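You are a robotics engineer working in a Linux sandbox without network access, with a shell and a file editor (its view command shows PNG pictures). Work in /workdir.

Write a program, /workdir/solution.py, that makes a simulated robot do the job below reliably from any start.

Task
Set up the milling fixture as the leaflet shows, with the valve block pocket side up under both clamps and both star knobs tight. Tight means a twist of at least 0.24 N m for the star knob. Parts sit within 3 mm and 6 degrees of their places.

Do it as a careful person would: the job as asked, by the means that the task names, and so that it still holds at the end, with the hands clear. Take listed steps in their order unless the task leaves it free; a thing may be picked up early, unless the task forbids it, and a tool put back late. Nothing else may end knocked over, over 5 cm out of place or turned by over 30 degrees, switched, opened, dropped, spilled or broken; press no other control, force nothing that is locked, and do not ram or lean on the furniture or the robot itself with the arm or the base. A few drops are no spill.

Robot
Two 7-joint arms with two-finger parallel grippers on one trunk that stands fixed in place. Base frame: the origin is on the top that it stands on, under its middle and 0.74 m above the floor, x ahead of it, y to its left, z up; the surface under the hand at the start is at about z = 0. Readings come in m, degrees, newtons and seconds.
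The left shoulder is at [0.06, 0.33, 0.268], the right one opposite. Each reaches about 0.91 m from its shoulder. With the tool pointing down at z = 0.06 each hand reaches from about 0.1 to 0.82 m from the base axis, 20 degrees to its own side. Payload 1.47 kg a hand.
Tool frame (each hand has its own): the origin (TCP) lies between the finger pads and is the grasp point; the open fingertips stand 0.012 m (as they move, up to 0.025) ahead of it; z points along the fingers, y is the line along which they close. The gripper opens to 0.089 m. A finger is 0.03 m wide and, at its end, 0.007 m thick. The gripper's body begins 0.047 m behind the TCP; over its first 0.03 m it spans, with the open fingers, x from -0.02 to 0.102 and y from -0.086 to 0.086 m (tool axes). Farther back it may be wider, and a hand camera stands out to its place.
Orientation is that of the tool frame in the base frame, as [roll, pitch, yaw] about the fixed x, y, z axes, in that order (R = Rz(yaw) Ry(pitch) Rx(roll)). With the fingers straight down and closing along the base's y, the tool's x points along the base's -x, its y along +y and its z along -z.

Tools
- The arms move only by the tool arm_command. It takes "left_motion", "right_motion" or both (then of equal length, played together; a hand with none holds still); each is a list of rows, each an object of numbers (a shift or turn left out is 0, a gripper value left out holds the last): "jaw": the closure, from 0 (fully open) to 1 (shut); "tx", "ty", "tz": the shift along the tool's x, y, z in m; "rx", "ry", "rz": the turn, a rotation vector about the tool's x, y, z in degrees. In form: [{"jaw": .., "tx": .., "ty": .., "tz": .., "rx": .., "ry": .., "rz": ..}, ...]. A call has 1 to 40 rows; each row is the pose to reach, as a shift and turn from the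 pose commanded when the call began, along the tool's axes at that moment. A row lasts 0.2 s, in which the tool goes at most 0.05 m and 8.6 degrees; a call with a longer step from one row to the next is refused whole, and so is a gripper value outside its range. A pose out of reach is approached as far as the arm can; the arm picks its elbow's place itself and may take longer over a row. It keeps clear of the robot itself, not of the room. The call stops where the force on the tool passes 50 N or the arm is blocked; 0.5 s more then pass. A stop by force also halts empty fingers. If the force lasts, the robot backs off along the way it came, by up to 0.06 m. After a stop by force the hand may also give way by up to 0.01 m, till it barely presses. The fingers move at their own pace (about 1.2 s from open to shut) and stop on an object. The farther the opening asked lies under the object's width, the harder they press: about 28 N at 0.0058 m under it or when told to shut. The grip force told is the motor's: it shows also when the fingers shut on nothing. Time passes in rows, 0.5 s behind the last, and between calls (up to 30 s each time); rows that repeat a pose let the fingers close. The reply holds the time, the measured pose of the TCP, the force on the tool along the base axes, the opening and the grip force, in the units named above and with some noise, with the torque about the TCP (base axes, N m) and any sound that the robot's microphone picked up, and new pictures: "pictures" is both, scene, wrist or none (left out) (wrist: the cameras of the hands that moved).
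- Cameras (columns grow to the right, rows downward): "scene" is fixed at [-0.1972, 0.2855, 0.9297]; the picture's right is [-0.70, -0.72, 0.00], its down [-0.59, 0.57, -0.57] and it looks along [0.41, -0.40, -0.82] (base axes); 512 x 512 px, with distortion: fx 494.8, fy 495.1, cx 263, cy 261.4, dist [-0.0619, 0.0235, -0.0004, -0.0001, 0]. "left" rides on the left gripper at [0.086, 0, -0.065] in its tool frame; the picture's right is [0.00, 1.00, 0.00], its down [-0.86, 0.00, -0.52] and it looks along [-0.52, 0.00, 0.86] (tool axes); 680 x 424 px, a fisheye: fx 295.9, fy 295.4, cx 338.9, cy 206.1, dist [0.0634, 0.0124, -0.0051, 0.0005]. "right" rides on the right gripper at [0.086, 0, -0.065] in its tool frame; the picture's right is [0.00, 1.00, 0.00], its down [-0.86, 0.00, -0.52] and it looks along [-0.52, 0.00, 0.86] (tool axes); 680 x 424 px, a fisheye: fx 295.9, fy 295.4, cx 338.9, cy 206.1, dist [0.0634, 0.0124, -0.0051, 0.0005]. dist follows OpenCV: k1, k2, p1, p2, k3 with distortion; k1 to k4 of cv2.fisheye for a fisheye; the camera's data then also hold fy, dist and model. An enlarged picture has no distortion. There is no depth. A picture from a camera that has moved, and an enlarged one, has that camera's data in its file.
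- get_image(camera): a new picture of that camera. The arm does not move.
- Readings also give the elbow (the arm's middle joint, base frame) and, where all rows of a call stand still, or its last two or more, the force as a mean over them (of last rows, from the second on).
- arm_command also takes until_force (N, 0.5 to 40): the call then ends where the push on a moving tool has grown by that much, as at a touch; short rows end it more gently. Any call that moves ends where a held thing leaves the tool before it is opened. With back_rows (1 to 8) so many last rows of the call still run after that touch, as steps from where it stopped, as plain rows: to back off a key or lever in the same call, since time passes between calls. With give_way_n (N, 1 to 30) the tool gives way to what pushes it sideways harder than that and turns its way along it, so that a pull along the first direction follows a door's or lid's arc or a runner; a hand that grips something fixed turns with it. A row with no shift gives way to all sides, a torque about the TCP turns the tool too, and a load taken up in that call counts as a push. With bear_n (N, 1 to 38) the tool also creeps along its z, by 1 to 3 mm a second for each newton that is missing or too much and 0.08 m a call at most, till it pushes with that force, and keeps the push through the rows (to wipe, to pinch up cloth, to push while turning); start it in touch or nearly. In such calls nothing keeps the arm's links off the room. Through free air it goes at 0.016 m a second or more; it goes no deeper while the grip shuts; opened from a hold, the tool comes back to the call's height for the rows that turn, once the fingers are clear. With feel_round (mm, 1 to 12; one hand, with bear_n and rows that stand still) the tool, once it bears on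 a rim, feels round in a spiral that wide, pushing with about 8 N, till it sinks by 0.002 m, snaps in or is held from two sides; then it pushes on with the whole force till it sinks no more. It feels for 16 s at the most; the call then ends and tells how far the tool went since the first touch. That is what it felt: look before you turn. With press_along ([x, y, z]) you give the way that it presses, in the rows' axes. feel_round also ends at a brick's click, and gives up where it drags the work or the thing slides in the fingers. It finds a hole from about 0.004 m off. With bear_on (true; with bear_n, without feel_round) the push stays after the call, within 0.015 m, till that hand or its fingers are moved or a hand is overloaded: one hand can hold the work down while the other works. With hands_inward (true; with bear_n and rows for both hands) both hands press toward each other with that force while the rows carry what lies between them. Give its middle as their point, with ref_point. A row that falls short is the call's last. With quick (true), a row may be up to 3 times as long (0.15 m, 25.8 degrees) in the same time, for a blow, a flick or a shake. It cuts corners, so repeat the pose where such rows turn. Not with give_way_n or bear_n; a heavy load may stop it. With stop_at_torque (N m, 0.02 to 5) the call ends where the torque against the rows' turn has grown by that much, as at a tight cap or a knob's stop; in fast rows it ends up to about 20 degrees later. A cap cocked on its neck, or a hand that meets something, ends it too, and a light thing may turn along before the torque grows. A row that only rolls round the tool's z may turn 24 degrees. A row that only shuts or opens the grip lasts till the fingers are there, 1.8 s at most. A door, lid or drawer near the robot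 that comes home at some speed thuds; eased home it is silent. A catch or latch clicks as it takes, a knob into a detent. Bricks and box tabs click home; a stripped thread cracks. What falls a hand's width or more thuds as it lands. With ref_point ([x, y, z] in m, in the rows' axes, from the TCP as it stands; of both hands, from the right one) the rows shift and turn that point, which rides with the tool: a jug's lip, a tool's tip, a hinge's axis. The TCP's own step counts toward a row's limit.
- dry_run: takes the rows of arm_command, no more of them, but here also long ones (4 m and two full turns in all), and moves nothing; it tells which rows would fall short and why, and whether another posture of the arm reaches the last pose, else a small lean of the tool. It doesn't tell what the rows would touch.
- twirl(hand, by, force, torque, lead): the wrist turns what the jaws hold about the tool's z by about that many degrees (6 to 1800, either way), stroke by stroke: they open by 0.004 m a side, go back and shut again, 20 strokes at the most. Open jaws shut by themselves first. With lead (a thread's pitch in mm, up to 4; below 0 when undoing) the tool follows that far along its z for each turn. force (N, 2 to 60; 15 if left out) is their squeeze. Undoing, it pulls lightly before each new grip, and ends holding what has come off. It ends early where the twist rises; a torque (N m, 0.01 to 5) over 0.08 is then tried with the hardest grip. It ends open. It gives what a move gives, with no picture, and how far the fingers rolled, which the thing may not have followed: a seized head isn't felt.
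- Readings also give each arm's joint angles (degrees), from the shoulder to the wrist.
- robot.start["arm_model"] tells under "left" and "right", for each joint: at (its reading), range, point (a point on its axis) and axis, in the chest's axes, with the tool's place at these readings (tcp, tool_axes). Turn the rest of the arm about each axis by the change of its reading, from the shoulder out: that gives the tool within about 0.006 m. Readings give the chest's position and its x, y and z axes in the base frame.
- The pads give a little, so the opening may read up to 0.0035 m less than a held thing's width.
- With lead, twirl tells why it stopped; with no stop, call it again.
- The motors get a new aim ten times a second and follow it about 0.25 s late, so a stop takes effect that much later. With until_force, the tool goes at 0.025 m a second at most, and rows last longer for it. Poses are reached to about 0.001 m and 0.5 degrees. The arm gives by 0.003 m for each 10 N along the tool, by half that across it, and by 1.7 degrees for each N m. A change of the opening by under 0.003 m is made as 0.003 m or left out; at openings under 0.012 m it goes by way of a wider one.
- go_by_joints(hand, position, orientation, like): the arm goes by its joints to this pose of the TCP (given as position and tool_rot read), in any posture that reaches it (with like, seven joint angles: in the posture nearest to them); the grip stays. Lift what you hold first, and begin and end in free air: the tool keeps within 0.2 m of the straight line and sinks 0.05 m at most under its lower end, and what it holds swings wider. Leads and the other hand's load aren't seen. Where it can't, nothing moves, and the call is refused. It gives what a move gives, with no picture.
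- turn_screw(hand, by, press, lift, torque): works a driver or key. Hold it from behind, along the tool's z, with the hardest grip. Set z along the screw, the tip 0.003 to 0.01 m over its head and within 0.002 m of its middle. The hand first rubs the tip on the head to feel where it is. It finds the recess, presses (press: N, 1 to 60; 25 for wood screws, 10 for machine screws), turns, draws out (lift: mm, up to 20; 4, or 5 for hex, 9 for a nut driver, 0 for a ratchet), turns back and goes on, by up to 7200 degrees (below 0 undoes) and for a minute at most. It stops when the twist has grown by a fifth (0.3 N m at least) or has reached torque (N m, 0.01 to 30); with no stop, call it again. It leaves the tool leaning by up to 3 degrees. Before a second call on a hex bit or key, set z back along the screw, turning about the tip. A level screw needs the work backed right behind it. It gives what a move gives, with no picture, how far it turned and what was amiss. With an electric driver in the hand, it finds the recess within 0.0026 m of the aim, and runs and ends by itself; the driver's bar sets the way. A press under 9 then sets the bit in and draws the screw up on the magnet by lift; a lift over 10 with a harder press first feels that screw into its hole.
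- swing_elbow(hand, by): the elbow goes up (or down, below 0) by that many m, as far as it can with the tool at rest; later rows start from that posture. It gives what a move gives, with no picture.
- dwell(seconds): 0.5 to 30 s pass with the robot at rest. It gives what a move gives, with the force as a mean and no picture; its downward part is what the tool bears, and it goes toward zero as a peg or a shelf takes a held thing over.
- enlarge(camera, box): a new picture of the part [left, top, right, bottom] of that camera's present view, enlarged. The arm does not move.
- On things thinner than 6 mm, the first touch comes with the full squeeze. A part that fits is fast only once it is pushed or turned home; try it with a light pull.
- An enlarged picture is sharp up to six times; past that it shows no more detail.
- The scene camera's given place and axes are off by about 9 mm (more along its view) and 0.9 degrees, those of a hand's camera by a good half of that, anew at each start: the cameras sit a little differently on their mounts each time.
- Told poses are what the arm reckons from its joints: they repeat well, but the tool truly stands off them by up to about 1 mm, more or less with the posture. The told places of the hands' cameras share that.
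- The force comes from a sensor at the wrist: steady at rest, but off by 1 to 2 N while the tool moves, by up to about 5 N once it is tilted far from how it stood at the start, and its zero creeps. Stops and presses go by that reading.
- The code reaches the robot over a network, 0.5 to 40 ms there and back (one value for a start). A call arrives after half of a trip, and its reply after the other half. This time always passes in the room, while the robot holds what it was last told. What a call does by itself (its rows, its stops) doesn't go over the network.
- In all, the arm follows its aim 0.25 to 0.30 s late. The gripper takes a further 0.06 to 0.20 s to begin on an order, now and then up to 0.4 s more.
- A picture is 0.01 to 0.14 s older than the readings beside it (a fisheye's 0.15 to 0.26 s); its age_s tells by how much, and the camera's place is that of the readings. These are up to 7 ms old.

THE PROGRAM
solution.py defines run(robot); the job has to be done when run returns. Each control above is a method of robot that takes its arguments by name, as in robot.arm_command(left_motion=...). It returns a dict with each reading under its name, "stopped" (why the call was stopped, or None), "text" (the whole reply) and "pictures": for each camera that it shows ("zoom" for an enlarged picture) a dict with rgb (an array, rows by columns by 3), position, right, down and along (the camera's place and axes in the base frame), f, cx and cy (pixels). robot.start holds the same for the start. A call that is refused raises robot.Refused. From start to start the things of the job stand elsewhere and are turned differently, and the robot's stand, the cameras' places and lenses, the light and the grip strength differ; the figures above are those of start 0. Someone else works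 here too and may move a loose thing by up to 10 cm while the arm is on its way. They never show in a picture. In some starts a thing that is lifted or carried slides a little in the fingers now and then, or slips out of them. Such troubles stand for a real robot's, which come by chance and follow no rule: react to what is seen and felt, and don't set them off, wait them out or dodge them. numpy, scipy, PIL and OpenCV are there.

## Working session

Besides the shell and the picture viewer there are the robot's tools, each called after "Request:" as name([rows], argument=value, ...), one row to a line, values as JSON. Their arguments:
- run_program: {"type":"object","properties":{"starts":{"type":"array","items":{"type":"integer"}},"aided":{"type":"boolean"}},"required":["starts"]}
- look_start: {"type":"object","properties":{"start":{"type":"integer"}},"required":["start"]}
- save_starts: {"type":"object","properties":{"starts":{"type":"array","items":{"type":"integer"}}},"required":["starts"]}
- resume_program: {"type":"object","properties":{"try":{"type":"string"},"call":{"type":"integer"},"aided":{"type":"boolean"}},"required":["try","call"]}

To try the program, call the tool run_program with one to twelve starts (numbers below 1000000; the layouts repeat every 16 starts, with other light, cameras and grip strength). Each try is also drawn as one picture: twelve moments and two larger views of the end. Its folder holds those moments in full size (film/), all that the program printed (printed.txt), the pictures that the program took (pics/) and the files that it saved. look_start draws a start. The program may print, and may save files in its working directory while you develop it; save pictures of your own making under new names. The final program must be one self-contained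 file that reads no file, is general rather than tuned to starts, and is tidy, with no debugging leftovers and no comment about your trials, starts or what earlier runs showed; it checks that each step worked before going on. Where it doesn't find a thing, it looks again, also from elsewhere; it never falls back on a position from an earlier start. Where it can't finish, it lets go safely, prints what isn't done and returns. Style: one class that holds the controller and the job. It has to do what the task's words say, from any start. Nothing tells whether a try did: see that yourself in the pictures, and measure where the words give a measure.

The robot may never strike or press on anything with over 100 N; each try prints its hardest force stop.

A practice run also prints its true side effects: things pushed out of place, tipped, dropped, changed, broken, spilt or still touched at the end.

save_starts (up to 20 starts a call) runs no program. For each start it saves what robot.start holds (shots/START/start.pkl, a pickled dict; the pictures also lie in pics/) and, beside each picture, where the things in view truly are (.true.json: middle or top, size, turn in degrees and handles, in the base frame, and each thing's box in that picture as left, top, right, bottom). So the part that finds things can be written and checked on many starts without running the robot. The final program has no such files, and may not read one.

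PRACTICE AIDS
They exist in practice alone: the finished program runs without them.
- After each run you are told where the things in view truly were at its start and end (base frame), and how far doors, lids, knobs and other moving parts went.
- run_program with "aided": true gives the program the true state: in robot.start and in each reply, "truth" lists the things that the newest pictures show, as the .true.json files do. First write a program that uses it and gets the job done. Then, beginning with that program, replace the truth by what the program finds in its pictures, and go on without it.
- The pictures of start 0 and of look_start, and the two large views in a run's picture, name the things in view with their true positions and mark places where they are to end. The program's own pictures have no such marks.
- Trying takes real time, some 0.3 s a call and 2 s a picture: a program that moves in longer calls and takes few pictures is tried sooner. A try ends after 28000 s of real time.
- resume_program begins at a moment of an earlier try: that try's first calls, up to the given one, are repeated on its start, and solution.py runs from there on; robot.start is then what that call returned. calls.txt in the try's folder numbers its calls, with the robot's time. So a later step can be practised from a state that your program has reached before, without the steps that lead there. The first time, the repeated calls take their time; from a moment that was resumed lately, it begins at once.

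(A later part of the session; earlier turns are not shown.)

```bash
cd /workdir && cat src/42_parts.py src/45_survey.py
```

```text
    # ---------------------------------------------------------------------------------- loose parts

    def bench_mask(self, view):
        """Where a picture shows the bench, the plate or the holder."""
        if "bench" not in view.cache:
            mask = self.blank(view)
            for thing in self.body + [self.leaflet]:
                self.paint(view, mask, thing.pose, thing.shape.corners)
            x, y, _ = self.on_level(view, np.dstack(np.indices(mask.shape)[::-1]), 0.02).transpose(2, 0, 1)
            mask[(x < 0) | (x > self.wall - 0.03) | (np.abs(y - self.plate.pose[1, 3]) > BENCH_HALF_WIDTH)] = 1
            view.cache["bench"] = (cv2.dilate(mask, np.ones((11, 11), np.uint8)) == 0) & (self.unobstructed(view) > 0)
        return view.cache["bench"]

    def silhouette(self, view, thing, margin=0.0, clouds=None):
        """The pixels that a thing covers, grown or shrunk by a margin in m."""
        mask = self.paint(view, self.blank(view), thing.pose, thing.shape.corners if clouds is None else clouds)
        margin *= self.scale(view, middle(thing))
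        if margin < 0:
            return cv2.distanceTransform(mask, cv2.DIST_L2, 3) > -margin
        return cv2.distanceTransform(1 - mask, cv2.DIST_L2, 3) <= margin

    def foreground(self, view):
        """The pixels whose colour marks a part: red, yellow, or greyer than the bench or the holder."""
        if "foreground" in view.cache:
            return view.cache["foreground"]
        colours = cv2.GaussianBlur(self.colours(view), (0, 0), 2)
        seen = self.bench_mask(view)
        bare = seen & ~self.silhouette(view, self.plate, 3 * MM) & ~self.silhouette(view, self.holder, 3 * MM)
        if bare.mean() > 0.1:
            self.bench_colours[view.hand] = np.median(colours[bare], 0)
        usual = self.bench_colours.get(view.hand, np.median(colours, (0, 1)))
        plain = (bare & (norm((colours - usual)[..., 1:]) < 0.15))[..., None]
        local = cv2.resize(np.dstack([(colours - usual) * plain, plain]).astype(np.float32), (64, 64), interpolation=cv2.INTER_AREA)
        local = cv2.resize(cv2.GaussianBlur(local, (0, 0), 5), plain.shape[1::-1])
        light, warm, green = (colours - usual - local[..., :3] / (local[..., 3:] + 0.01)).transpose(2, 0, 1)
        grey = bare & (warm < -0.065)
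        top = seen & self.silhouette(view, self.holder, -3 * MM, self.holder.shape.corners[:1])
        if top.any():
            grey |= top & (warm > np.median(warm[top]) + 0.3) & (light > np.median(light[top]) - 0.1)
        marks = [apply(pose(mark[:3]), ring(mark[3] + 3 * MM, 0)) for mark in PLATE_MARKS]
        top = seen & self.silhouette(view, self.plate, -4 * MM, [self.plate.shape.corners[0] * (1, 1, 0) + UP * PLATE_TOP * MM])
        top &= ~self.silhouette(view, self.plate, 2.5 * MM, self.plate.shape.corners[1:] + marks)
        grey |= top & (cv2.dilate(self.edge_map(view, 0).strength, np.ones((5, 5), np.uint8)) > 3)
        red, yellow = seen & (warm > 0.25) & (green < -0.35), seen & (green > 0.17)
        view.cache["foreground"] = Record(red=red, yellow=yellow, grey=grey & ~red & ~yellow, light=light)
        return view.cache["foreground"]

    def placings(self, view, part, pixel):
        """Groups of poses in which a part seen at a pixel may rest: on the bench, the plate or the holder."""
        heights = [0.0]
        for thing, top in ((self.plate, PLATE_TOP * MM), (self.holder, HOLDER_TOP * MM)):
            place = apply(inverse(thing.pose), self.on_level(view, pixel, top + 0.01))
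            outside = np.max(np.abs(place[:2]) - thing.shape.hull[:, :2].max(0))
            heights = heights * int(outside > -0.03) + [top] * int(outside < 0.01)
        for tilt in RESTS[part.kind]:
            period = 180 if part.kind in REVERSIBLE and tilt else 360 if tilt % 180 else PERIODS.get(part.kind, 1)
            for height in heights:
                level = apply(resting(part.kind, (0, 0, height), 0, tilt), part.shape.hull)[:, 2].max()
                place = np.r_[self.on_level(view, pixel, level)[:2], height]
                yield [resting(part.kind, place, yaw, tilt) for yaw in range(0, period, 12)]

    def pinpoint(self, views, thing, frame, others, span=5 * MM):
        """A part's pose on its support, from a rough one."""
        pivot = pose(apply(frame, thing.shape.middle))
        turns = np.arange(-9, 10, 3) if thing.kind in PERIODS or abs(frame[2, 2]) < 0.9 else (0,)
        frames = [pivot @ pose(yaw=turn) @ inverse(pivot) @ frame for turn in turns]
        step = max(span / 12, 1.3 / self.scale(views[0], pivot[:3, 3]))
        found = self.sweep(views[0], thing, frames, np.eye(3)[:2], span, others, step)
        spread = (2, 2, 1, 1.5, 1.5, 3) if thing.leaning else (2, 2, 0.2, 0, 0, 3 * (len(turns) > 1))
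        return self.refine(views, thing, found[0][1], spread, others, 1.5 * MM) if found else frame

    def stands(self, part, others):
        """Whether a part has something under its middle, and reaches into nothing."""
        lowest = apply(part.pose, part.shape.hull)[:, 2].min()
        return abs(lowest - self.support(middle(part))) < 3 * MM and max(overlap(part, other) for other in others) < 3.5 * MM

    def phantom(self, part):
        """Whether a hand has already reached in vain for such a part at that place."""
        return any(kind == part.kind and norm(place - middle(part)) < 0.008 for kind, place in self.phantoms)

    def identify(self, view, blob, others, second=None):
        """The part that best accounts for a blob, if need be with a second view of it; None if none does."""
        guesses = []
        for kind in blob.kinds:
            part = self.thing(kind, None)
            for frames in self.placings(view, part, blob.pixel):
                span = max(0.014, 0.8 * part.shape.reach)
                found = self.sweep(view, part, frames, np.eye(3)[:2], span, others, pixel=blob.pixel)
                guesses += [(score, self.thing(kind, frame)) for score, frame in found[:2 if len(frames) > 9 else 1]]
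            for x, y in {"washer": HOLDER_PEGS, "thin pin": HOLDER_HOLES}.get(kind, ()):
                height = PEG_TOP if kind == "washer" else HOLDER_FLOOR
                guesses.append((1.0, self.thing(kind, self.holder.pose @ pose(np.array([x, y, height]) * MM))))
        guesses = [(score, part) for score, part in guesses
                   if score > 0.2 and self.silhouette(view, part, 5 * MM)[blob.pixel[::-1]] and not self.phantom(part)]
        parts = []
        for score, part in sorted(guesses, key=lambda guess: -guess[0])[:12]:
            part.stowed = score == 1.0
            part.pose = self.pinpoint([view], part, part.pose, others)
            if (part.stowed or self.stands(part, others)) and self.weigh(part, view, blob, others, second):
                parts.append(part)
        return max(parts, key=lambda part: part.merit, default=None)

    def weigh(self, part, view, blob, others, second):
        """Gives a guessed part its merit; false if too little of it is in view."""
        part.match = self.match(view, part, part.pose, others)
        if part.match.share < 0.35:
            return False
        cover = self.silhouette(view, part, 1.5 * MM)[blob.mask].mean()
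        part.merit = part.match.score + 0.4 * cover + 0.04 * np.log(part.match.length + 1) + 0.05 * part.stowed - 0.08 * part.leaning
        if second:
            backing = self.match(second, part, self.pinpoint([second], part, part.pose, others, 3 * MM), others)
            part.merit += 0.7 * min(1, 2 * backing.share) * (backing.score - 0.5)
        log('      guess', part.kind, part.pose[2, :3].round(2), middle(part), part.match, cover, part.merit)  #dbg
        return True

    def leanings(self, view, kind, pixel):
        """Poses of every slant for a part seen at a pixel: low down, and on the fixture if that is near."""
        near = distance(self.plate.shape.solids, apply(inverse(self.plate.pose), self.on_level(view, pixel, 0.04))) < 0.03
        period = PERIODS.get(kind, 1)
        for tilt in range(0, 91 if kind in REVERSIBLE else 181, 18):
            for spin in np.linspace(0, period, int(period * np.sin(np.radians(tilt)) / 91 + 1) * (4 if period == 360 and tilt % 180 else 1), endpoint=False):
                for yaw in range(0, 360 if tilt % 180 else period, 12):
                    for level in (0.005, 0.045)[:1 + near]:
                        frame = resting(kind, (0, 0, level), yaw, tilt, spin)
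                        centre = apply(frame, SHAPES[kind].middle)
                        yield shifted(frame, self.on_level(view, pixel, centre[2]) - centre)

    def identify_leaning(self, view, blob, others, second, kind):
        """A part of a given kind, lying or leaning in any way, that accounts for a blob in two views; or None."""
        part, guesses, parts = self.thing(kind, None), [], []
        span = max(0.014, 0.9 * part.shape.reach)
        found = self.sweep(view, part, list(self.leanings(view, kind, blob.pixel)), np.eye(3)[:2], span, (), span / 11, blob.pixel)
        for score, frame in found[:60]:
            ray = unit(apply(frame, part.shape.middle) - self.camera(view)[:3, 3])
            aside = 0.1 * unit(np.cross(ray, frame[:3, 3] - self.camera(second)[:3, 3]))
            guesses += [(score + backing, frame) for backing, frame in self.sweep(second, part, [frame], (ray, aside), 0.03, (), span / 14)]
        for _, frame in sorted(guesses, key=lambda guess: -guess[0])[:12]:
            for reach in (0.12 * span, 2 * MM):
                frame = self.refine([view, second], part, frame, (5, 5, 8, 10, 10, 6), others, reach)
            guess = self.thing(kind, frame)
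            guess.leaning = True
            depth = max(-apply(frame, part.shape.hull)[:, 2].min(), *(overlap(guess, other) for other in others))
            if abs(depth) < 5 * MM and not self.phantom(guess) and self.weigh(guess, view, blob, others, second):
                parts.append(guess)
        return max(parts, key=lambda part: part.merit, default=None)

    def recognise(self, view, blob, second):
        """The part that a blob surely is, or None.  A lost part, which may lie in any way, takes a second view."""
        others = [self.plate, self.holder] + self.parts
        if second is None:
            part = blob.whole and not self.hunting and self.identify(view, blob, others)
            plain = part and (part.stowed or part.kind in ("knob", "button", "clamp", "block"))
            return part if plain and part.match.score > 0.75 else None
        found = list(filter(None, [self.identify(view, blob, others, second)]))
        if self.hunting and not any(part.merit > 1.5 for part in found):
            found += filter(None, [self.identify_leaning(view, blob, others, second, kind) for kind in sorted(self.missing())
                                   if COLOURS.get(kind, "grey") == blob.colour])
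        found = [part for part in found if part.match.score > 0.45 and part.merit > (1.0 if part.leaning else 0.85)]
        return max(found, key=lambda part: part.merit, default=None)

    def accounted(self, view, part):
        """The pixels whose marks a known part accounts for; of a broad part in its seat, only those along its edges."""
        if not (part.seated and part.kind in ("block", "clamp")):
            return self.silhouette(view, part, 4 * MM)
        edges = apply(part.pose, self.outline(view, part, part.pose, limit=2000).points)
        mask, radius = self.blank(view), int(4 * MM * self.scale(view, middle(part)))
        for pixel in np.clip(self.project(view, edges), -2e4, 2e4):
            cv2.circle(mask, tuple(map(int, pixel)), radius, 1, -1)
        return mask > 0

    def blobs(self, view):
        """The marked patches of a view that no known part accounts for, one by one, with the kinds they may be."""
        marked = self.foreground(view)
        rest = marked.red | marked.yellow | marked.grey
        inner = cv2.distanceTransform(np.pad(self.unobstructed(view), 1).astype(np.uint8), cv2.DIST_L2, 3)[1:-1, 1:-1]
        scale = self.scale(view, self.on_level(view, np.array(rest.shape[::-1]) / 2, 0.02)) * MM
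        explained = []
        for _ in range(16):
            for part in self.parts:
                if not any(part is other for other in explained) and not (self.held and part is self.held.part):
                    rest &= ~self.accounted(view, part)
                    explained.append(part)
            _, peak, _, pixel = cv2.minMaxLoc(cv2.GaussianBlur(rest.astype(np.float32), (0, 0), 3 * scale) * rest)
            if peak < 0.25:
                return
            colour = next(name for name in ("red", "yellow", "grey") if vars(marked)[name][pixel[::-1]])
            labels = cv2.connectedComponents((rest & vars(marked)[colour]).astype(np.uint8))[1]
            mask = labels == labels[pixel[::-1]]
            depth = cv2.distanceTransform(mask.astype(np.uint8), cv2.DIST_L2, 3)
            core = np.argwhere(depth > 0.8 * depth.max())[:, ::-1]
            pixel = tuple(map(int, core[norm(core - core.mean(0)).argmin()]))
            area, dark = mask.sum() / scale ** 2, np.median(marked.light[mask]) < -0.15
            sized = {"clamp": area > 400 and dark, "block": area > 900, "knob": True, "button": True}
            kinds = [kind for kind in RESTS if COLOURS.get(kind, "grey") == colour and sized.get(kind, area < 2500)]
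            count = len(self.parts)
            yield Record(view=view, pixel=pixel, mask=mask, colour=colour, kinds=kinds, area=area,
                         whole=inner[mask].min() > 3, place=self.on_level(view, pixel, 0.025))
            if len(self.parts) == count or not self.silhouette(view, self.parts[-1], 4 * MM)[pixel[::-1]]:
                rest &= ~mask

    # --------------------------------------------------------------------------------------- survey

    def look_from(self, viewpoints, points=None):
        """A picture from the first of the viewpoints that a hand gets to, or None."""
        for viewpoint in viewpoints[:4]:
            if self.travel(viewpoint.hand, viewpoint.tool):
                return self.photograph(viewpoint.hand, points)
        return None

    @staticmethod
    def unlike(viewpoints, yaws):
        """Viewpoints in an order that puts those last which look from about the given sides."""
        return sorted(viewpoints, key=lambda v: v.cost + sum(1.8 * np.exp(-(wrap(yaw_and_lean(v.tool)[0] - yaw) / 65) ** 2)
                                                             for yaw in yaws))

    def overview(self, y, hands=HANDS):
        return self.look_from(self.viewpoints(np.array([0.31, y, 0]), 0.55, 0, hands, lowest=0.36))

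    def calibrate_on_plate(self, hand):
        """Looks at the plate from different sides and distances until the hand's camera is calibrated."""
        views, yaws = [], []
        for k, (along, span, slant) in enumerate(CALIBRATION_VIEWS):
            target = apply(self.plate.pose, (along, 0, PLATE_TOP * MM))
            viewpoints = self.unlike(self.viewpoints(target, span, slant, [hand], lowest=0.15), yaws)
            view = self.look_from(viewpoints, apply(self.plate.pose, self.plate.shape.hull))
            if view:
                views.append(view)
                yaws.append(yaw_and_lean(view.tool)[0])
            if k >= 4 and self.calibrate(hand, views):
                return

    def find_holder(self, views):
        """Finds the holder in the given overviews, or else in new ones."""
        middle_y = self.plate.pose[1, 3]
        for view in [*views, -0.3, 0.3, 0.0, -0.45, 0.45]:
            if isinstance(view, float):
                view = self.overview(np.clip(middle_y + view, -0.6, 0.6))
            frame = view and self.spot_holder(view)
            if frame is not None:
                self.holder = self.thing("holder", pose(frame[:3, 3] * (1, 1, 0), heading(frame[:3, 0])))
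                return
        raise Unfinished("the parts holder was not found")

    def survey(self):
        """Finds the plate, the leaflet and the holder, and calibrates both cameras."""
        for hand in HANDS:
            self.move(hand, shifted(self.tool(hand), UP * max(0.0, 0.33 - self.tool(hand)[2, 3])))
        views = []
        for hand in HANDS * 2:
            side = np.sign(self.bases[hand][1])
            for y in (0.1, -0.15, 0.35) if self.plate is None else ():
                views.append(self.overview(side * y, [hand]))
                frame = views[-1] and self.spot_plate(views[-1])
                if frame is not None:
                    self.plate = self.thing("plate", frame)
                    break
            if self.plate and hand not in self.calibrated:
                behind = self.plate.pose[:3, 3] * (1, 1, 0) + (0.16, 0, 0)
                self.leaflet = self.thing("leaflet", pose(behind, 0, -LEAFLET_SLOPE))
                views.append(self.overview(self.plate.pose[1, 3] + 0.1 * side, [hand]))
                self.calibrate_on_plate(hand)
        if len(self.calibrated) < 2:
            raise Unfinished("the base plate was not found")
        self.wall = self.plate.pose[0, 3] + WALL_BEHIND_PLATE
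        views = [Record(**{**vars(view), "cache": {}}) for view in views if view]
        score, frame = self.spot_leaflet(views)
        for y in (0.0, -0.2, 0.2):
            if score < 0.7:
                views += filter(None, [self.overview(self.plate.pose[1, 3] + y)])
                score, frame = self.spot_leaflet(views)
        self.leaflet.pose = frame
        self.find_holder(views[::-1])
        log('survey', self.plates, 'leaflet', score, frame[:3, 3], 'holder', self.holder.pose[:3, 3])  #dbg

    def study(self, view, second=None):
        """Takes note of the parts that a view shows; `second` is an earlier view of the place looked at."""
        if self.match(view, self.holder, self.holder.pose).share > 0.55:
            frame = self.refine([view], self.holder, self.holder.pose, (3, 3, 0, 0, 0, 1), self.parts, 4 * MM)
            if self.match(view, self.holder, frame, self.parts).score > 0.55:
                self.holder.pose = frame
        marked = self.foreground(view)
        for part in self.loose():
            mask = self.silhouette(view, part, 1.5 * MM)
            if (self.match(view, part, part.pose, self.things()).share > 0.9 and self.bench_mask(view)[mask].all()
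                    and (marked.red | marked.yellow | marked.grey)[mask].mean() < 0.01):
                log('  gone', part.kind, middle(part))  #dbg
                self.forget(part)
        for blob in self.blobs(view):
            aimed = second is not None and norm(blob.place - second.place) < 0.04
            part = self.recognise(view, blob, second.view if aimed else None)
            log('  blob', blob.place, round(blob.area), blob.whole, aimed, part and (part.kind, round(part.pose[2, 2], 2), middle(part), part.match.score, part.merit, part.leaning))  #dbg
            if part:
                self.parts.append(part)
                if self.surplus(part.kind) > 0:
                    self.forget(min(self.loose(part.kind), key=lambda other: other.merit))
            else:
                self.doubt(blob, aimed)
        for other in [view] + [doubt.view for doubt in self.doubts]:
            other.cache = {key: other.cache[key] for key in ("open", "bench") if key in other.cache}

    def doubt(self, blob, looked):
        """Keeps a blob that is not understood for a closer look."""
        same = next((doubt for doubt in self.doubts if norm(doubt.place - blob.place) < 0.03), None)
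        if same is None:
            blob.looks = []
            self.doubts.append(blob)
        elif blob.whole and (looked or not same.whole):
            vars(same).update(vars(blob))

    def explains(self, part, doubt, strict):
        """Whether a doubtful blob may belong to a known part beside it; if strict, the part has to cover it."""
        return (doubt.colour in ("grey", COLOURS.get(part.kind))
                and distance(part.shape.solids, apply(inverse(part.pose), doubt.place)) < 0.012
                and (not strict or self.covers(doubt.view, part, part.pose, doubt.pixel)[0]))

    def inspect(self, doubt):
        """A close, slanting look at a doubtful blob, from a side not tried yet."""
        target = doubt.place * (1, 1, 0) + UP * 0.015
        viewpoints = self.unlike(self.viewpoints(target, 0.27, 24), doubt.looks)
        large = doubt.area > 900 or not doubt.whole or self.hunting and "block" in self.missing()
        view = self.look_from(viewpoints, target + ring(0.1 if large else 0.06, 0))
        doubt.looks.append(yaw_and_lean(view.tool)[0] if view else 0.0)
        if view:
            self.study(view, Record(**vars(doubt)))

    def loose(self, kind=None):
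        return [part for part in self.parts if not part.seated and kind in (None, part.kind)
                and not (self.held and part is self.held.part)]

    def forget(self, part):
        self.parts = [other for other in self.parts if other is not part]

    def surplus(self, kind):
        return sum(part.kind == kind for part in self.parts) - sum(seat[0] == kind for seat in SEATS)

    def missing(self):
        return {kind for kind in RESTS if self.surplus(kind) < 0}

    def search(self, focus, spread, pictures=34):
        """Looks over the bench, first round a focus, until no part is missing."""
        grid = np.array([(x, self.plate.pose[1, 3] + y, 0.02) for x in np.arange(0.02, self.wall - 0.06, 0.02)
                         for y in np.arange(0.03 - BENCH_HALF_WIDTH, BENCH_HALF_WIDTH - 0.02, 0.02)])
        grid = grid[np.min([distance(thing.shape.solids, apply(inverse(thing.pose), grid))
                            for thing in self.body + [self.leaflet]], 0) > 0.01]
        prior = 0.02 + np.exp(-norm((grid - focus)[:, :2] / spread) ** 2 / 2)
        nearby = (norm(grid[::3, None] - grid) < 0.15) * prior
        unseen, here = np.ones(len(grid)), focus
        self.doubts = []
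        for _ in range(pictures):
            if not self.missing():
                return
            late = unseen @ prior < 0.05 * prior.sum()
            pending = [doubt for doubt in self.doubts if len(doubt.looks) < (3 if late else 1)
                       and not any(self.explains(part, doubt, late) for part in self.parts)]
            close = [doubt for doubt in pending if doubt.whole or unseen[norm(grid - doubt.place).argmin()] < 0.3
                     or unseen @ prior < 0.15 * prior.sum()]
            if close:
                doubt = min(close, key=lambda doubt: norm(doubt.place - here) + len(doubt.looks))
                log('inspect', doubt.place)  #dbg
                self.inspect(doubt)
                continue
            here = grid[::3][np.argmax(nearby @ unseen * np.exp(-norm(grid[::3] - here)))] * (1, 1, 0)
            log('tile', here, unseen @ prior / prior.sum(), self.missing())  #dbg
            view = self.look_from(self.viewpoints(here, 0.44, lowest=0.2), here + ring(0.175, 0))
            unseen[norm(grid - here) < 0.12] *= 0.5
            if view:
                self.study(view)
                inner = cv2.erode(np.pad(self.unobstructed(view), 1), np.ones((61, 61), np.uint8))[1:-1, 1:-1]
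                unseen *= 1 - 0.97 * self.sample(inner * self.bench_mask(view), self.project(view, grid)[None])[0]
```

```bash
cd /workdir && cat src/50_plan.py
```

```text
    # ------------------------------------------------------------------------------- grasp planning

    @staticmethod
    def alike(kind, frame):
        """The poses in which a part looks the same, turned about its axis; a round one that lies gets its y level."""
        axis = frame[:3, 2]
        if kind in PERIODS or abs(axis[2]) > 0.95:
            return [frame @ pose(yaw=yaw) for yaw in range(0, 360, PERIODS.get(kind, 10))]
        level = pose(frame[:3, 3], heading(axis), np.degrees(np.arccos(axis[2])))
        return [level, level @ pose(yaw=180)]

    def styles(self, part, grip, lean, source, target, floors, thorough):
        """Ways for the pads to sit on a part at one lean: in-hand poses with their costs.

        `floors` are the heights that the fingers have to stay above at the source and at the target.
        A thorough list has many ways, else there is only the cheapest for each height and side.
        """
        tip = fingertip(grip.width)
        centre = apply(inverse(grip.frame), part.shape.middle)
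        turn = tool_pose((0, 0, 0), 0, lean)
        side, depth = (values.ravel() * MM for values in np.meshgrid(np.arange(-40, 41, 2.0), np.arange(-20, 36, 0.7)))

        def on_pad(points):
            points = (points - grip.touch.mean(0)) @ turn[:3, :3]
            u, w = points[:, 0] + side[:, None], depth[:, None] - points[:, 2]
            return u, w, np.minimum(PAD_HALF_WIDTH - np.abs(u), np.minimum(w, PAD_LENGTH - w))

        outline = apply(inverse(grip.frame), part.shape.points[::3])
        blocked = (on_pad(outline[np.abs(outline[:, 1]) > grip.width / 2 + 0.6 * MM])[2] > -1.5 * MM).any(1)
        u, w, inside = on_pad(grip.touch)
        weights = ((inside / MM - 0.5) / 2.5).clip(0, 1)
        total = weights.sum(1) + 1e-9
        mean_u, mean_w = (weights * u).sum(1) / total, (weights * w).sum(1) / total
        length = np.sqrt(12 * (weights * ((u - mean_u[:, None]) ** 2 + (w - mean_w[:, None]) ** 2)).sum(1) / total)
        places = grip.touch.mean(0) - np.c_[side, 0 * side, tip - depth] @ turn[:3, :3].T
        arms = places + np.c_[mean_u, 0 * side, tip - mean_w] @ turn[:3, :3].T - centre
        costs = (grip.cost + 6 * MM / (length + 1e-6) + 3 / np.sqrt(total) + 0.4 * (mean_u / PAD_HALF_WIDTH) ** 2
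                 + 0.1 * np.abs(side) / PAD_HALF_WIDTH)
        lows = []
        corners = box_points(np.array([(-PAD_HALF_WIDTH, PAD_HALF_WIDTH), np.array([-1, 1]) * (grip.width / 2 + 0.01),
                                       (tip - PAD_LENGTH, tip)]) / MM)
        for frame, floor in zip((source, target), floors):
            frame = frame @ grip.frame
            lows.append(apply(frame, places[:, None] + corners @ turn[:3, :3].T)[..., 2].min(1) - floor)
            costs += 0.2 * (norm((arms @ frame[:3, :3].T)[:, :2]) / 0.012) ** 2 + 0.8 * (lows[-1] < FINGER_HEIGHTS[1])
        costs[(total < 1.8) | blocked | (np.minimum(*lows) < FINGER_HEIGHTS[0])] = np.inf
        chosen = set(5 * np.flatnonzero(costs[::5] < 6)) if thorough else set()
        lanes = [side == 0] + [(way * side > low * MM) & (way * side < high * MM) for way in (1, -1)
                               for low, high in ((5, 13), (13, 41)) + ((7, 9), (9, 11), (11, 13)) * thorough]
        for lane in lanes:
            for first in FINGER_HEIGHTS:
                for second in FINGER_HEIGHTS:
                    allowed = np.where(lane & (lows[0] >= first) & (lows[1] >= second), costs, np.inf)
                    chosen |= {allowed.argmin()} if allowed.min() < 6 else set()
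        return [Record(in_hand=inverse(grip.frame @ shifted(turn, places[k])), cost=costs[k], side=side[k],
                       contact=np.array([mean_u[k], 0, tip - mean_w[k]])) for k in chosen]

    def support(self, place):
        """The height of the bench, the plate or the holder under a place."""
        return max([0.0] + [top * MM for thing, top in ((self.plate, PLATE_TOP), (self.holder, HOLDER_TOP))
                            if distance(thing.shape.solids[:1], apply(inverse(thing.pose), np.r_[place[:2], 0.01])) < 0])

    def floor(self, part, frame):
        """The height that fingers have to stay above to reach a part at a pose."""
        return max(apply(frame, part.shape.hull)[:, 2].min(), self.support(apply(frame, part.shape.middle)))

    def awkwardness(self, hand, tools):
        """What it costs an arm to take tool poses: its posture, room for its wrist, and failures near them."""
        angles, costs = self.postures(hand, np.r_[tools, [shifted(backed(tool, 0.03), UP * 0.02) for tool in tools]])
        costs = costs.reshape(2, -1).max(0)
        joints = self.chain(hand, angles[:len(tools)])[1]
        links = np.concatenate([np.linspace(joints[:, a], joints[:, b], 5, axis=1) for a, b in ((3, 4), (4, 6))], 1)
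        costs[self.room(hand, links, [self.guards[1 + HANDS.index(hand)]]) < 0.055] = np.inf
        for side, tool in self.failures:
            if side == hand:
                turned = np.degrees(np.arccos(((np.einsum("nij,ij->n", tools[:, :3, :3], tool[:3, :3]) - 1) / 2).clip(-1, 1)))
                costs += 3 * np.exp(-(turned / 35) ** 2) * (norm(tools[:, :3, 3] - tool[:3, 3]) < 0.03)
        return costs

    def best_pose(self, hand, part, tools, costs, width, lift, limit):
        """The cheapest of some tool poses at which the hand has room, also lifted and drawn back; or None."""
        order = [k for k in np.argsort(costs) if costs[k] < limit]
        width += 6 * MM + 5 * MM * (part.kind == "knob")
        best = None
        for batch in (order[:5], order[5:]):
            if not batch or (best and best.cost < costs[batch[0]] + 0.1):
                continue
            near = tools[batch]
            fingers, body = (placed(near, cloud) for cloud in self.hand_points(width))
            fine = self.room(hand, fingers + UP * 0.5 * MM, [part]) > 0
            if not fine.any():
                continue
            batch, near, fingers, body = np.array(batch)[fine], near[fine], fingers[fine], body[fine]
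            back = -near[:, None, :3, 2]
            beside = self.room(hand, np.concatenate([fingers + UP * 4 * MM, fingers + UP * lift, fingers + 0.04 * back], 1), [part], table=False)
            around = self.room(hand, np.concatenate([body, body + UP * lift, body + 0.06 * back], 1), [part])
            totals = costs[batch] + 1.2 * np.exp(-beside / (2 * MM)) + 1.5 * np.exp(-around / (10 * MM))
            totals[around < 4 * MM] += 6
            totals[(beside < 0) | (around < 1.5 * MM)] = np.inf
            k = totals.argmin()
            if totals[k] < limit and (best is None or totals[k] < best.cost):
                best = Record(tool=near[k], cost=totals[k], index=batch[k],
                              opening=min(FULL_GAP, width + np.clip(2 * beside[k] - 3 * MM, 0, 6 * MM)))
        return best

    def plan(self, part, goal, limit, thorough=False):
        """The best way to take a part from where it rests to a goal, or None."""
        flips = [np.eye(4)] + [twist([0, 0, 2 * part.shape.middle[2], np.pi, 0, 0])] * (part.kind in REVERSIBLE)
        sources = np.array([frame for flip in flips for frame in self.alike(part.kind, part.pose @ flip)])
        floors = self.floor(part, part.pose), self.floor(part, goal.frames[0])
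        lift = PULL_OUT if part.stowed else 0.012
        options = []
        for grip in GRIPS[part.kind][:1 if goal.upright else None]:
            for lean in (0,) if goal.upright else np.arange(-180, 180, 2.5 if thorough else 5):
                ends = []
                for frames, extra, way in ((sources, np.zeros(len(sources)), lift), (goal.frames, goal.costs, goal.lift)):
                    tools = frames @ grip.frame @ tool_pose(grip.touch.mean(0), 0, lean)
                    leans = np.degrees(np.arctan2(tools[:, 2, 0], -tools[:, 2, 2]))
                    rolls = np.abs(tools[:, 2, 1])
                    kept = (rolls < min(0.72, rolls.min() + 0.2)) & (leans > -41) & (leans < 71)
                    ends.append(Record(frames=frames[kept], tools=tools[kept], leans=leans[kept], lift=way, costs={},
                                       extra=(extra + 4 * rolls ** 2)[kept]))
                if not all(len(end.frames) for end in ends):
                    continue
                least = [np.abs(end.leans).argmin() for end in ends]
                slant = [end.leans[k] for end, k in zip(ends, least)]
                if abs(slant[0] - slant[1]) < 20 and lean % 10 and not thorough:
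                    continue
                base = sum(0.45 * (value / 35) ** 2 + 0.005 * abs(value) for value in slant)
                for style in self.styles(part, grip, lean, *(end.frames[k] for end, k in zip(ends, least)), floors, thorough):
                    if not (goal.upright and style.side):
                        options.append((base + style.cost, grip, style, ends))
        best = None
        for cost, grip, style, ends in sorted(options, key=lambda option: option[0]):
            if cost > limit:
                break
            if distance(part.shape.solids, apply(inverse(style.in_hand), self.hand_points(grip.width)[1])).min() < 2 * MM:
                continue
            for hand in HANDS:
                total, found = cost + 0.25 * (hand in self.parked), []
                for end in ends:
                    if hand not in end.costs:
                        end.costs[hand] = self.awkwardness(hand, end.tools) + end.extra
                if total + sum(end.costs[hand].min() for end in ends) > limit:
                    continue
                for end in ends:
                    choice = self.best_pose(hand, part, end.frames @ inverse(style.in_hand), end.costs[hand], grip.width,
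                                            end.lift, limit - total)
                    if choice is None:
                        break
                    found.append(choice)
                    total += choice.cost
                else:
                    limit = total - 0.05
                    best = Record(hand=hand, cost=total, in_hand=style.in_hand, contact=style.contact, width=grip.width,
                                  tool=found[0].tool, opening=found[0].opening, lift=lift, goal=goal)
                    best.place = found[1]  #dbg
        return best

    def plan_place(self, goal):
        """The best tool pose for setting the held part on one of a goal's poses, with that pose; or None."""
        held = self.held
        tools = goal.frames @ inverse(held.in_hand)
        kept = np.flatnonzero(tools[:, 2, 2] < -0.15)
        if len(kept) == 0:
            return None
        costs = self.awkwardness(held.hand, tools[kept]) + goal.costs[kept] + 1.5 * (1 + tools[kept, 2, 2])
        choice = self.best_pose(held.hand, held.part, tools[kept], costs, held.gap, goal.lift, 12.0)
        if choice:
            choice.target = goal.frames[kept[choice.index]]
        return choice

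    def seat_goal(self, seat):
        """The poses in which a part fills a seat."""
        frame, knob = self.plate.pose @ seat.pose, seat.kind == "knob"
        frames = [frame @ pose(yaw=yaw) for yaw in range(0, 360, 10)] if knob else self.alike(seat.kind, frame)
        return Record(frames=np.array(frames), costs=np.zeros(len(frames)), lift=seat.depth + HOVER, upright=knob, seat=seat)

    def bench_goal(self, part, seat, rest, shunned=(0, 0, 0)):
        """Poses with a rest's tilt and spin on free spots of the bench, handy for a seat and away from a shunned place.

        An upright part that has to be put down once more is turned, so that other grasps become possible.
        """
        tilt, spin = rest
        spots = np.array([(x, self.plate.pose[1, 3] + y, 0.0) for x in np.arange(0.2, 0.53, 0.02) for y in np.arange(-0.5, 0.51, 0.02)])
        footprint = np.concatenate([ring(part.shape.reach * share, 0.012)[::3] for share in (0.2, 0.6, 1)])
        free = self.room("left", spots[:, None] + footprint, [part], table=False)
        place = (self.plate.pose @ seat.pose)[:3, 3]
        costs = 2 * np.exp(-free / 0.015) + 1.5 * norm(spots - middle(part)) + 0.7 * norm(spots - place)
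        costs += 9 * ((free < 0.012) | (norm(spots - shunned) < 0.16))
        reach = []
        for hand in HANDS:
            tools = [tool_pose(spot + UP * 0.03, heading(spot - self.bases[hand]), -10) for spot in [place, *spots]]
            ease = self.postures(hand, tools)[1].clip(0, 5)
            reach.append(ease[0] + ease[1:] + 6 * np.abs(norm(spots - self.bases[hand]) - 0.43).clip(0.08))
        costs += np.min(reach, 0)
        chosen = []
        for k in np.argsort(costs):
            if len(chosen) < 8 and all(norm(spots[k] - spots[other]) > 0.09 for other in chosen):
                chosen.append(k)
        targets = [(resting(part.kind, spots[k], yaw, tilt, spin + half), 0.6 * (costs[k] - costs[chosen[0]]))
                   for k in chosen for yaw in range(0, 360, 20) for half in ((0, 180) if tilt % 180 else (0,))]
        frames, costs = map(np.array, zip(*targets))
        if tilt >= 90:
            costs += self.righting_costs(part, frames)
        elif tilt == 0 and seat.relays and part.pose[2, 2] > 0.99:
            costs += 2 * (frames[:, :3, 0] @ part.pose[:3, 1] < 0.6)
        return Record(frames=frames, costs=costs, lift=0.025, upright=False, seat=None, topples=tilt % 90 > 0)

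    def righting_costs(self, part, frames):
        """How hard it would be to turn a part on toward upright from each of some poses."""
        places = frames[:, :3, :3] @ part.shape.middle + frames[:, :3, 3]
        costs = []
        for turn, lean in ((0, -38), (180, 52)):
            tools = np.array([backed(tool_pose(place + UP * 0.01, heading(frame[:3, 2] - 0.01 * frame[:3, 0]) + turn, lean), 0.02)
                              for place, frame in zip(places, frames)])
            for hand in HANDS:
                room = self.clearance(hand, tools, 0.03, [part], table=False)[1]
                costs.append(self.awkwardness(hand, tools) + 2 * np.exp(-room.clip(-0.02) / 0.01))
        return np.min(costs, 0).clip(0, 6)

    @staticmethod
    def rests_ahead(part):
        """The tilts and spins at which to put a part down next: nearer to upright first, and last about as it is.

        From a tilt that is no multiple of 90 degrees, it topples the rest of the way.
        """
        tilt = np.degrees(np.arccos(part.pose[2, 2].clip(-1, 1)))
        if part.kind in REVERSIBLE:
            tilt = min(tilt, 180 - tilt)
        if tilt < 30:
            return [(0, 0)]
        if tilt > 135:
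            return [(122 if part.kind == "button" else 90, 0), (180, 0)]
        if part.kind in ("clamp", "block") and abs(part.pose[2, 1]) > abs(part.pose[2, 0]):
            return [(0, 0), (50, 90) if part.kind == "clamp" else (90, 0), (90, 90)]
        return [(0, 0), (45 if part.kind == "washer" else 90, 0)]

    def plan_nudge(self, part):
        """A stroke of the shut fingers that pushes a part to where it has more room; or None."""
        centre, skin = middle(part), apply(part.pose, part.shape.skin)
        floor, top, lengths = self.floor(part, part.pose), skin[:, 2].max(), np.arange(1, 16) * 0.01
        axis, fingers = heading(part.pose[:3, 2] + 0.01 * part.pose[:3, 0]), self.hand_points(0.0)[0]
        courses, strokes = [], []
        for turn in range(0, 360, 5):
            way = pose(yaw=axis + turn)[:3, 0]
            rooms = self.room("left", skin + UP * 2 * MM + lengths[:, None, None] * way, [part], table=False)
            gains = np.minimum(rooms, 0.035) - 0.1 * lengths - (np.minimum.accumulate(rooms) < -2.5 * MM)
            if gains.max() > 0.01:
                courses.append((way, lengths[gains.argmax()], -60 * gains.max() + 0.6 * abs(np.sin(np.radians(2 * turn)))))
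        if not courses:
            return None
        for k, (lean, side, share) in enumerate(np.random.default_rng(0).uniform((-40, -7, 0.12), (40, 7, 0.78), (4000, 3))):
            (way, length, cost), yaw = courses[k // 4 % len(courses)], 90 * (k % 4)
            tool = tool_pose(centre + side * MM * np.cross(UP, way), heading(way) + yaw, lean * (abs(lean) > 15))
            points = apply(tool, fingers)
            rise = floor + share * min(top - floor, 0.025) - points[:, 2].min()
            ahead = (points[points[:, 2] + rise < top] @ way).max() - (skin @ way).min()
            cost += 1.5 * share + abs(lean) / 40 + abs(side) / 5 + 0.4 * (yaw % 180 == 0)
            strokes.append((shifted(tool, UP * rise - way * (ahead + 4 * MM)), way * (length + 4 * MM), cost))
        tools, ways, costs = map(np.array, zip(*strokes))
        costs = np.array([self.awkwardness(hand, tools) + costs for hand in HANDS])
        for side, k in zip(*np.unravel_index(np.argsort(costs, axis=None)[:np.isfinite(costs).sum()], costs.shape)):
            path = [shifted(tools[k], UP * 0.04)] + [shifted(tools[k], ways[k] * share) for share in np.linspace(0, 1, 6)]
            beside, around = self.clearance(HANDS[side], path, 0.0, [part])
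            if beside.min() > 1 * MM and around.min() > 5 * MM:
                return Record(hand=HANDS[side], tool=tools[k], way=ways[k], goal=None)
        return None

    def plan_next(self, part, seat):
        """The next move of a part: into its seat if a good grasp allows, else to the bench."""
        best = self.plan(part, self.seat_goal(seat), 12.0)
        if best and best.cost < 6 or part.stowed and part.kind == "knob":
            return best
        total, rests = best.cost if best else np.inf, self.rests_ahead(part)
        for rest in rests:
            goal = self.bench_goal(part, seat, rest)
            ahead = 2.5 + rest[0] / 13 + rest[1] / 30 + 3 * seat.relays * (rest == rests[-1])
            relay = self.plan(part, goal, min(12.0, total - ahead))
            if relay:
                best, total = relay, relay.cost + ahead
        return best or self.plan(part, goal, 17.0, thorough=True)
```

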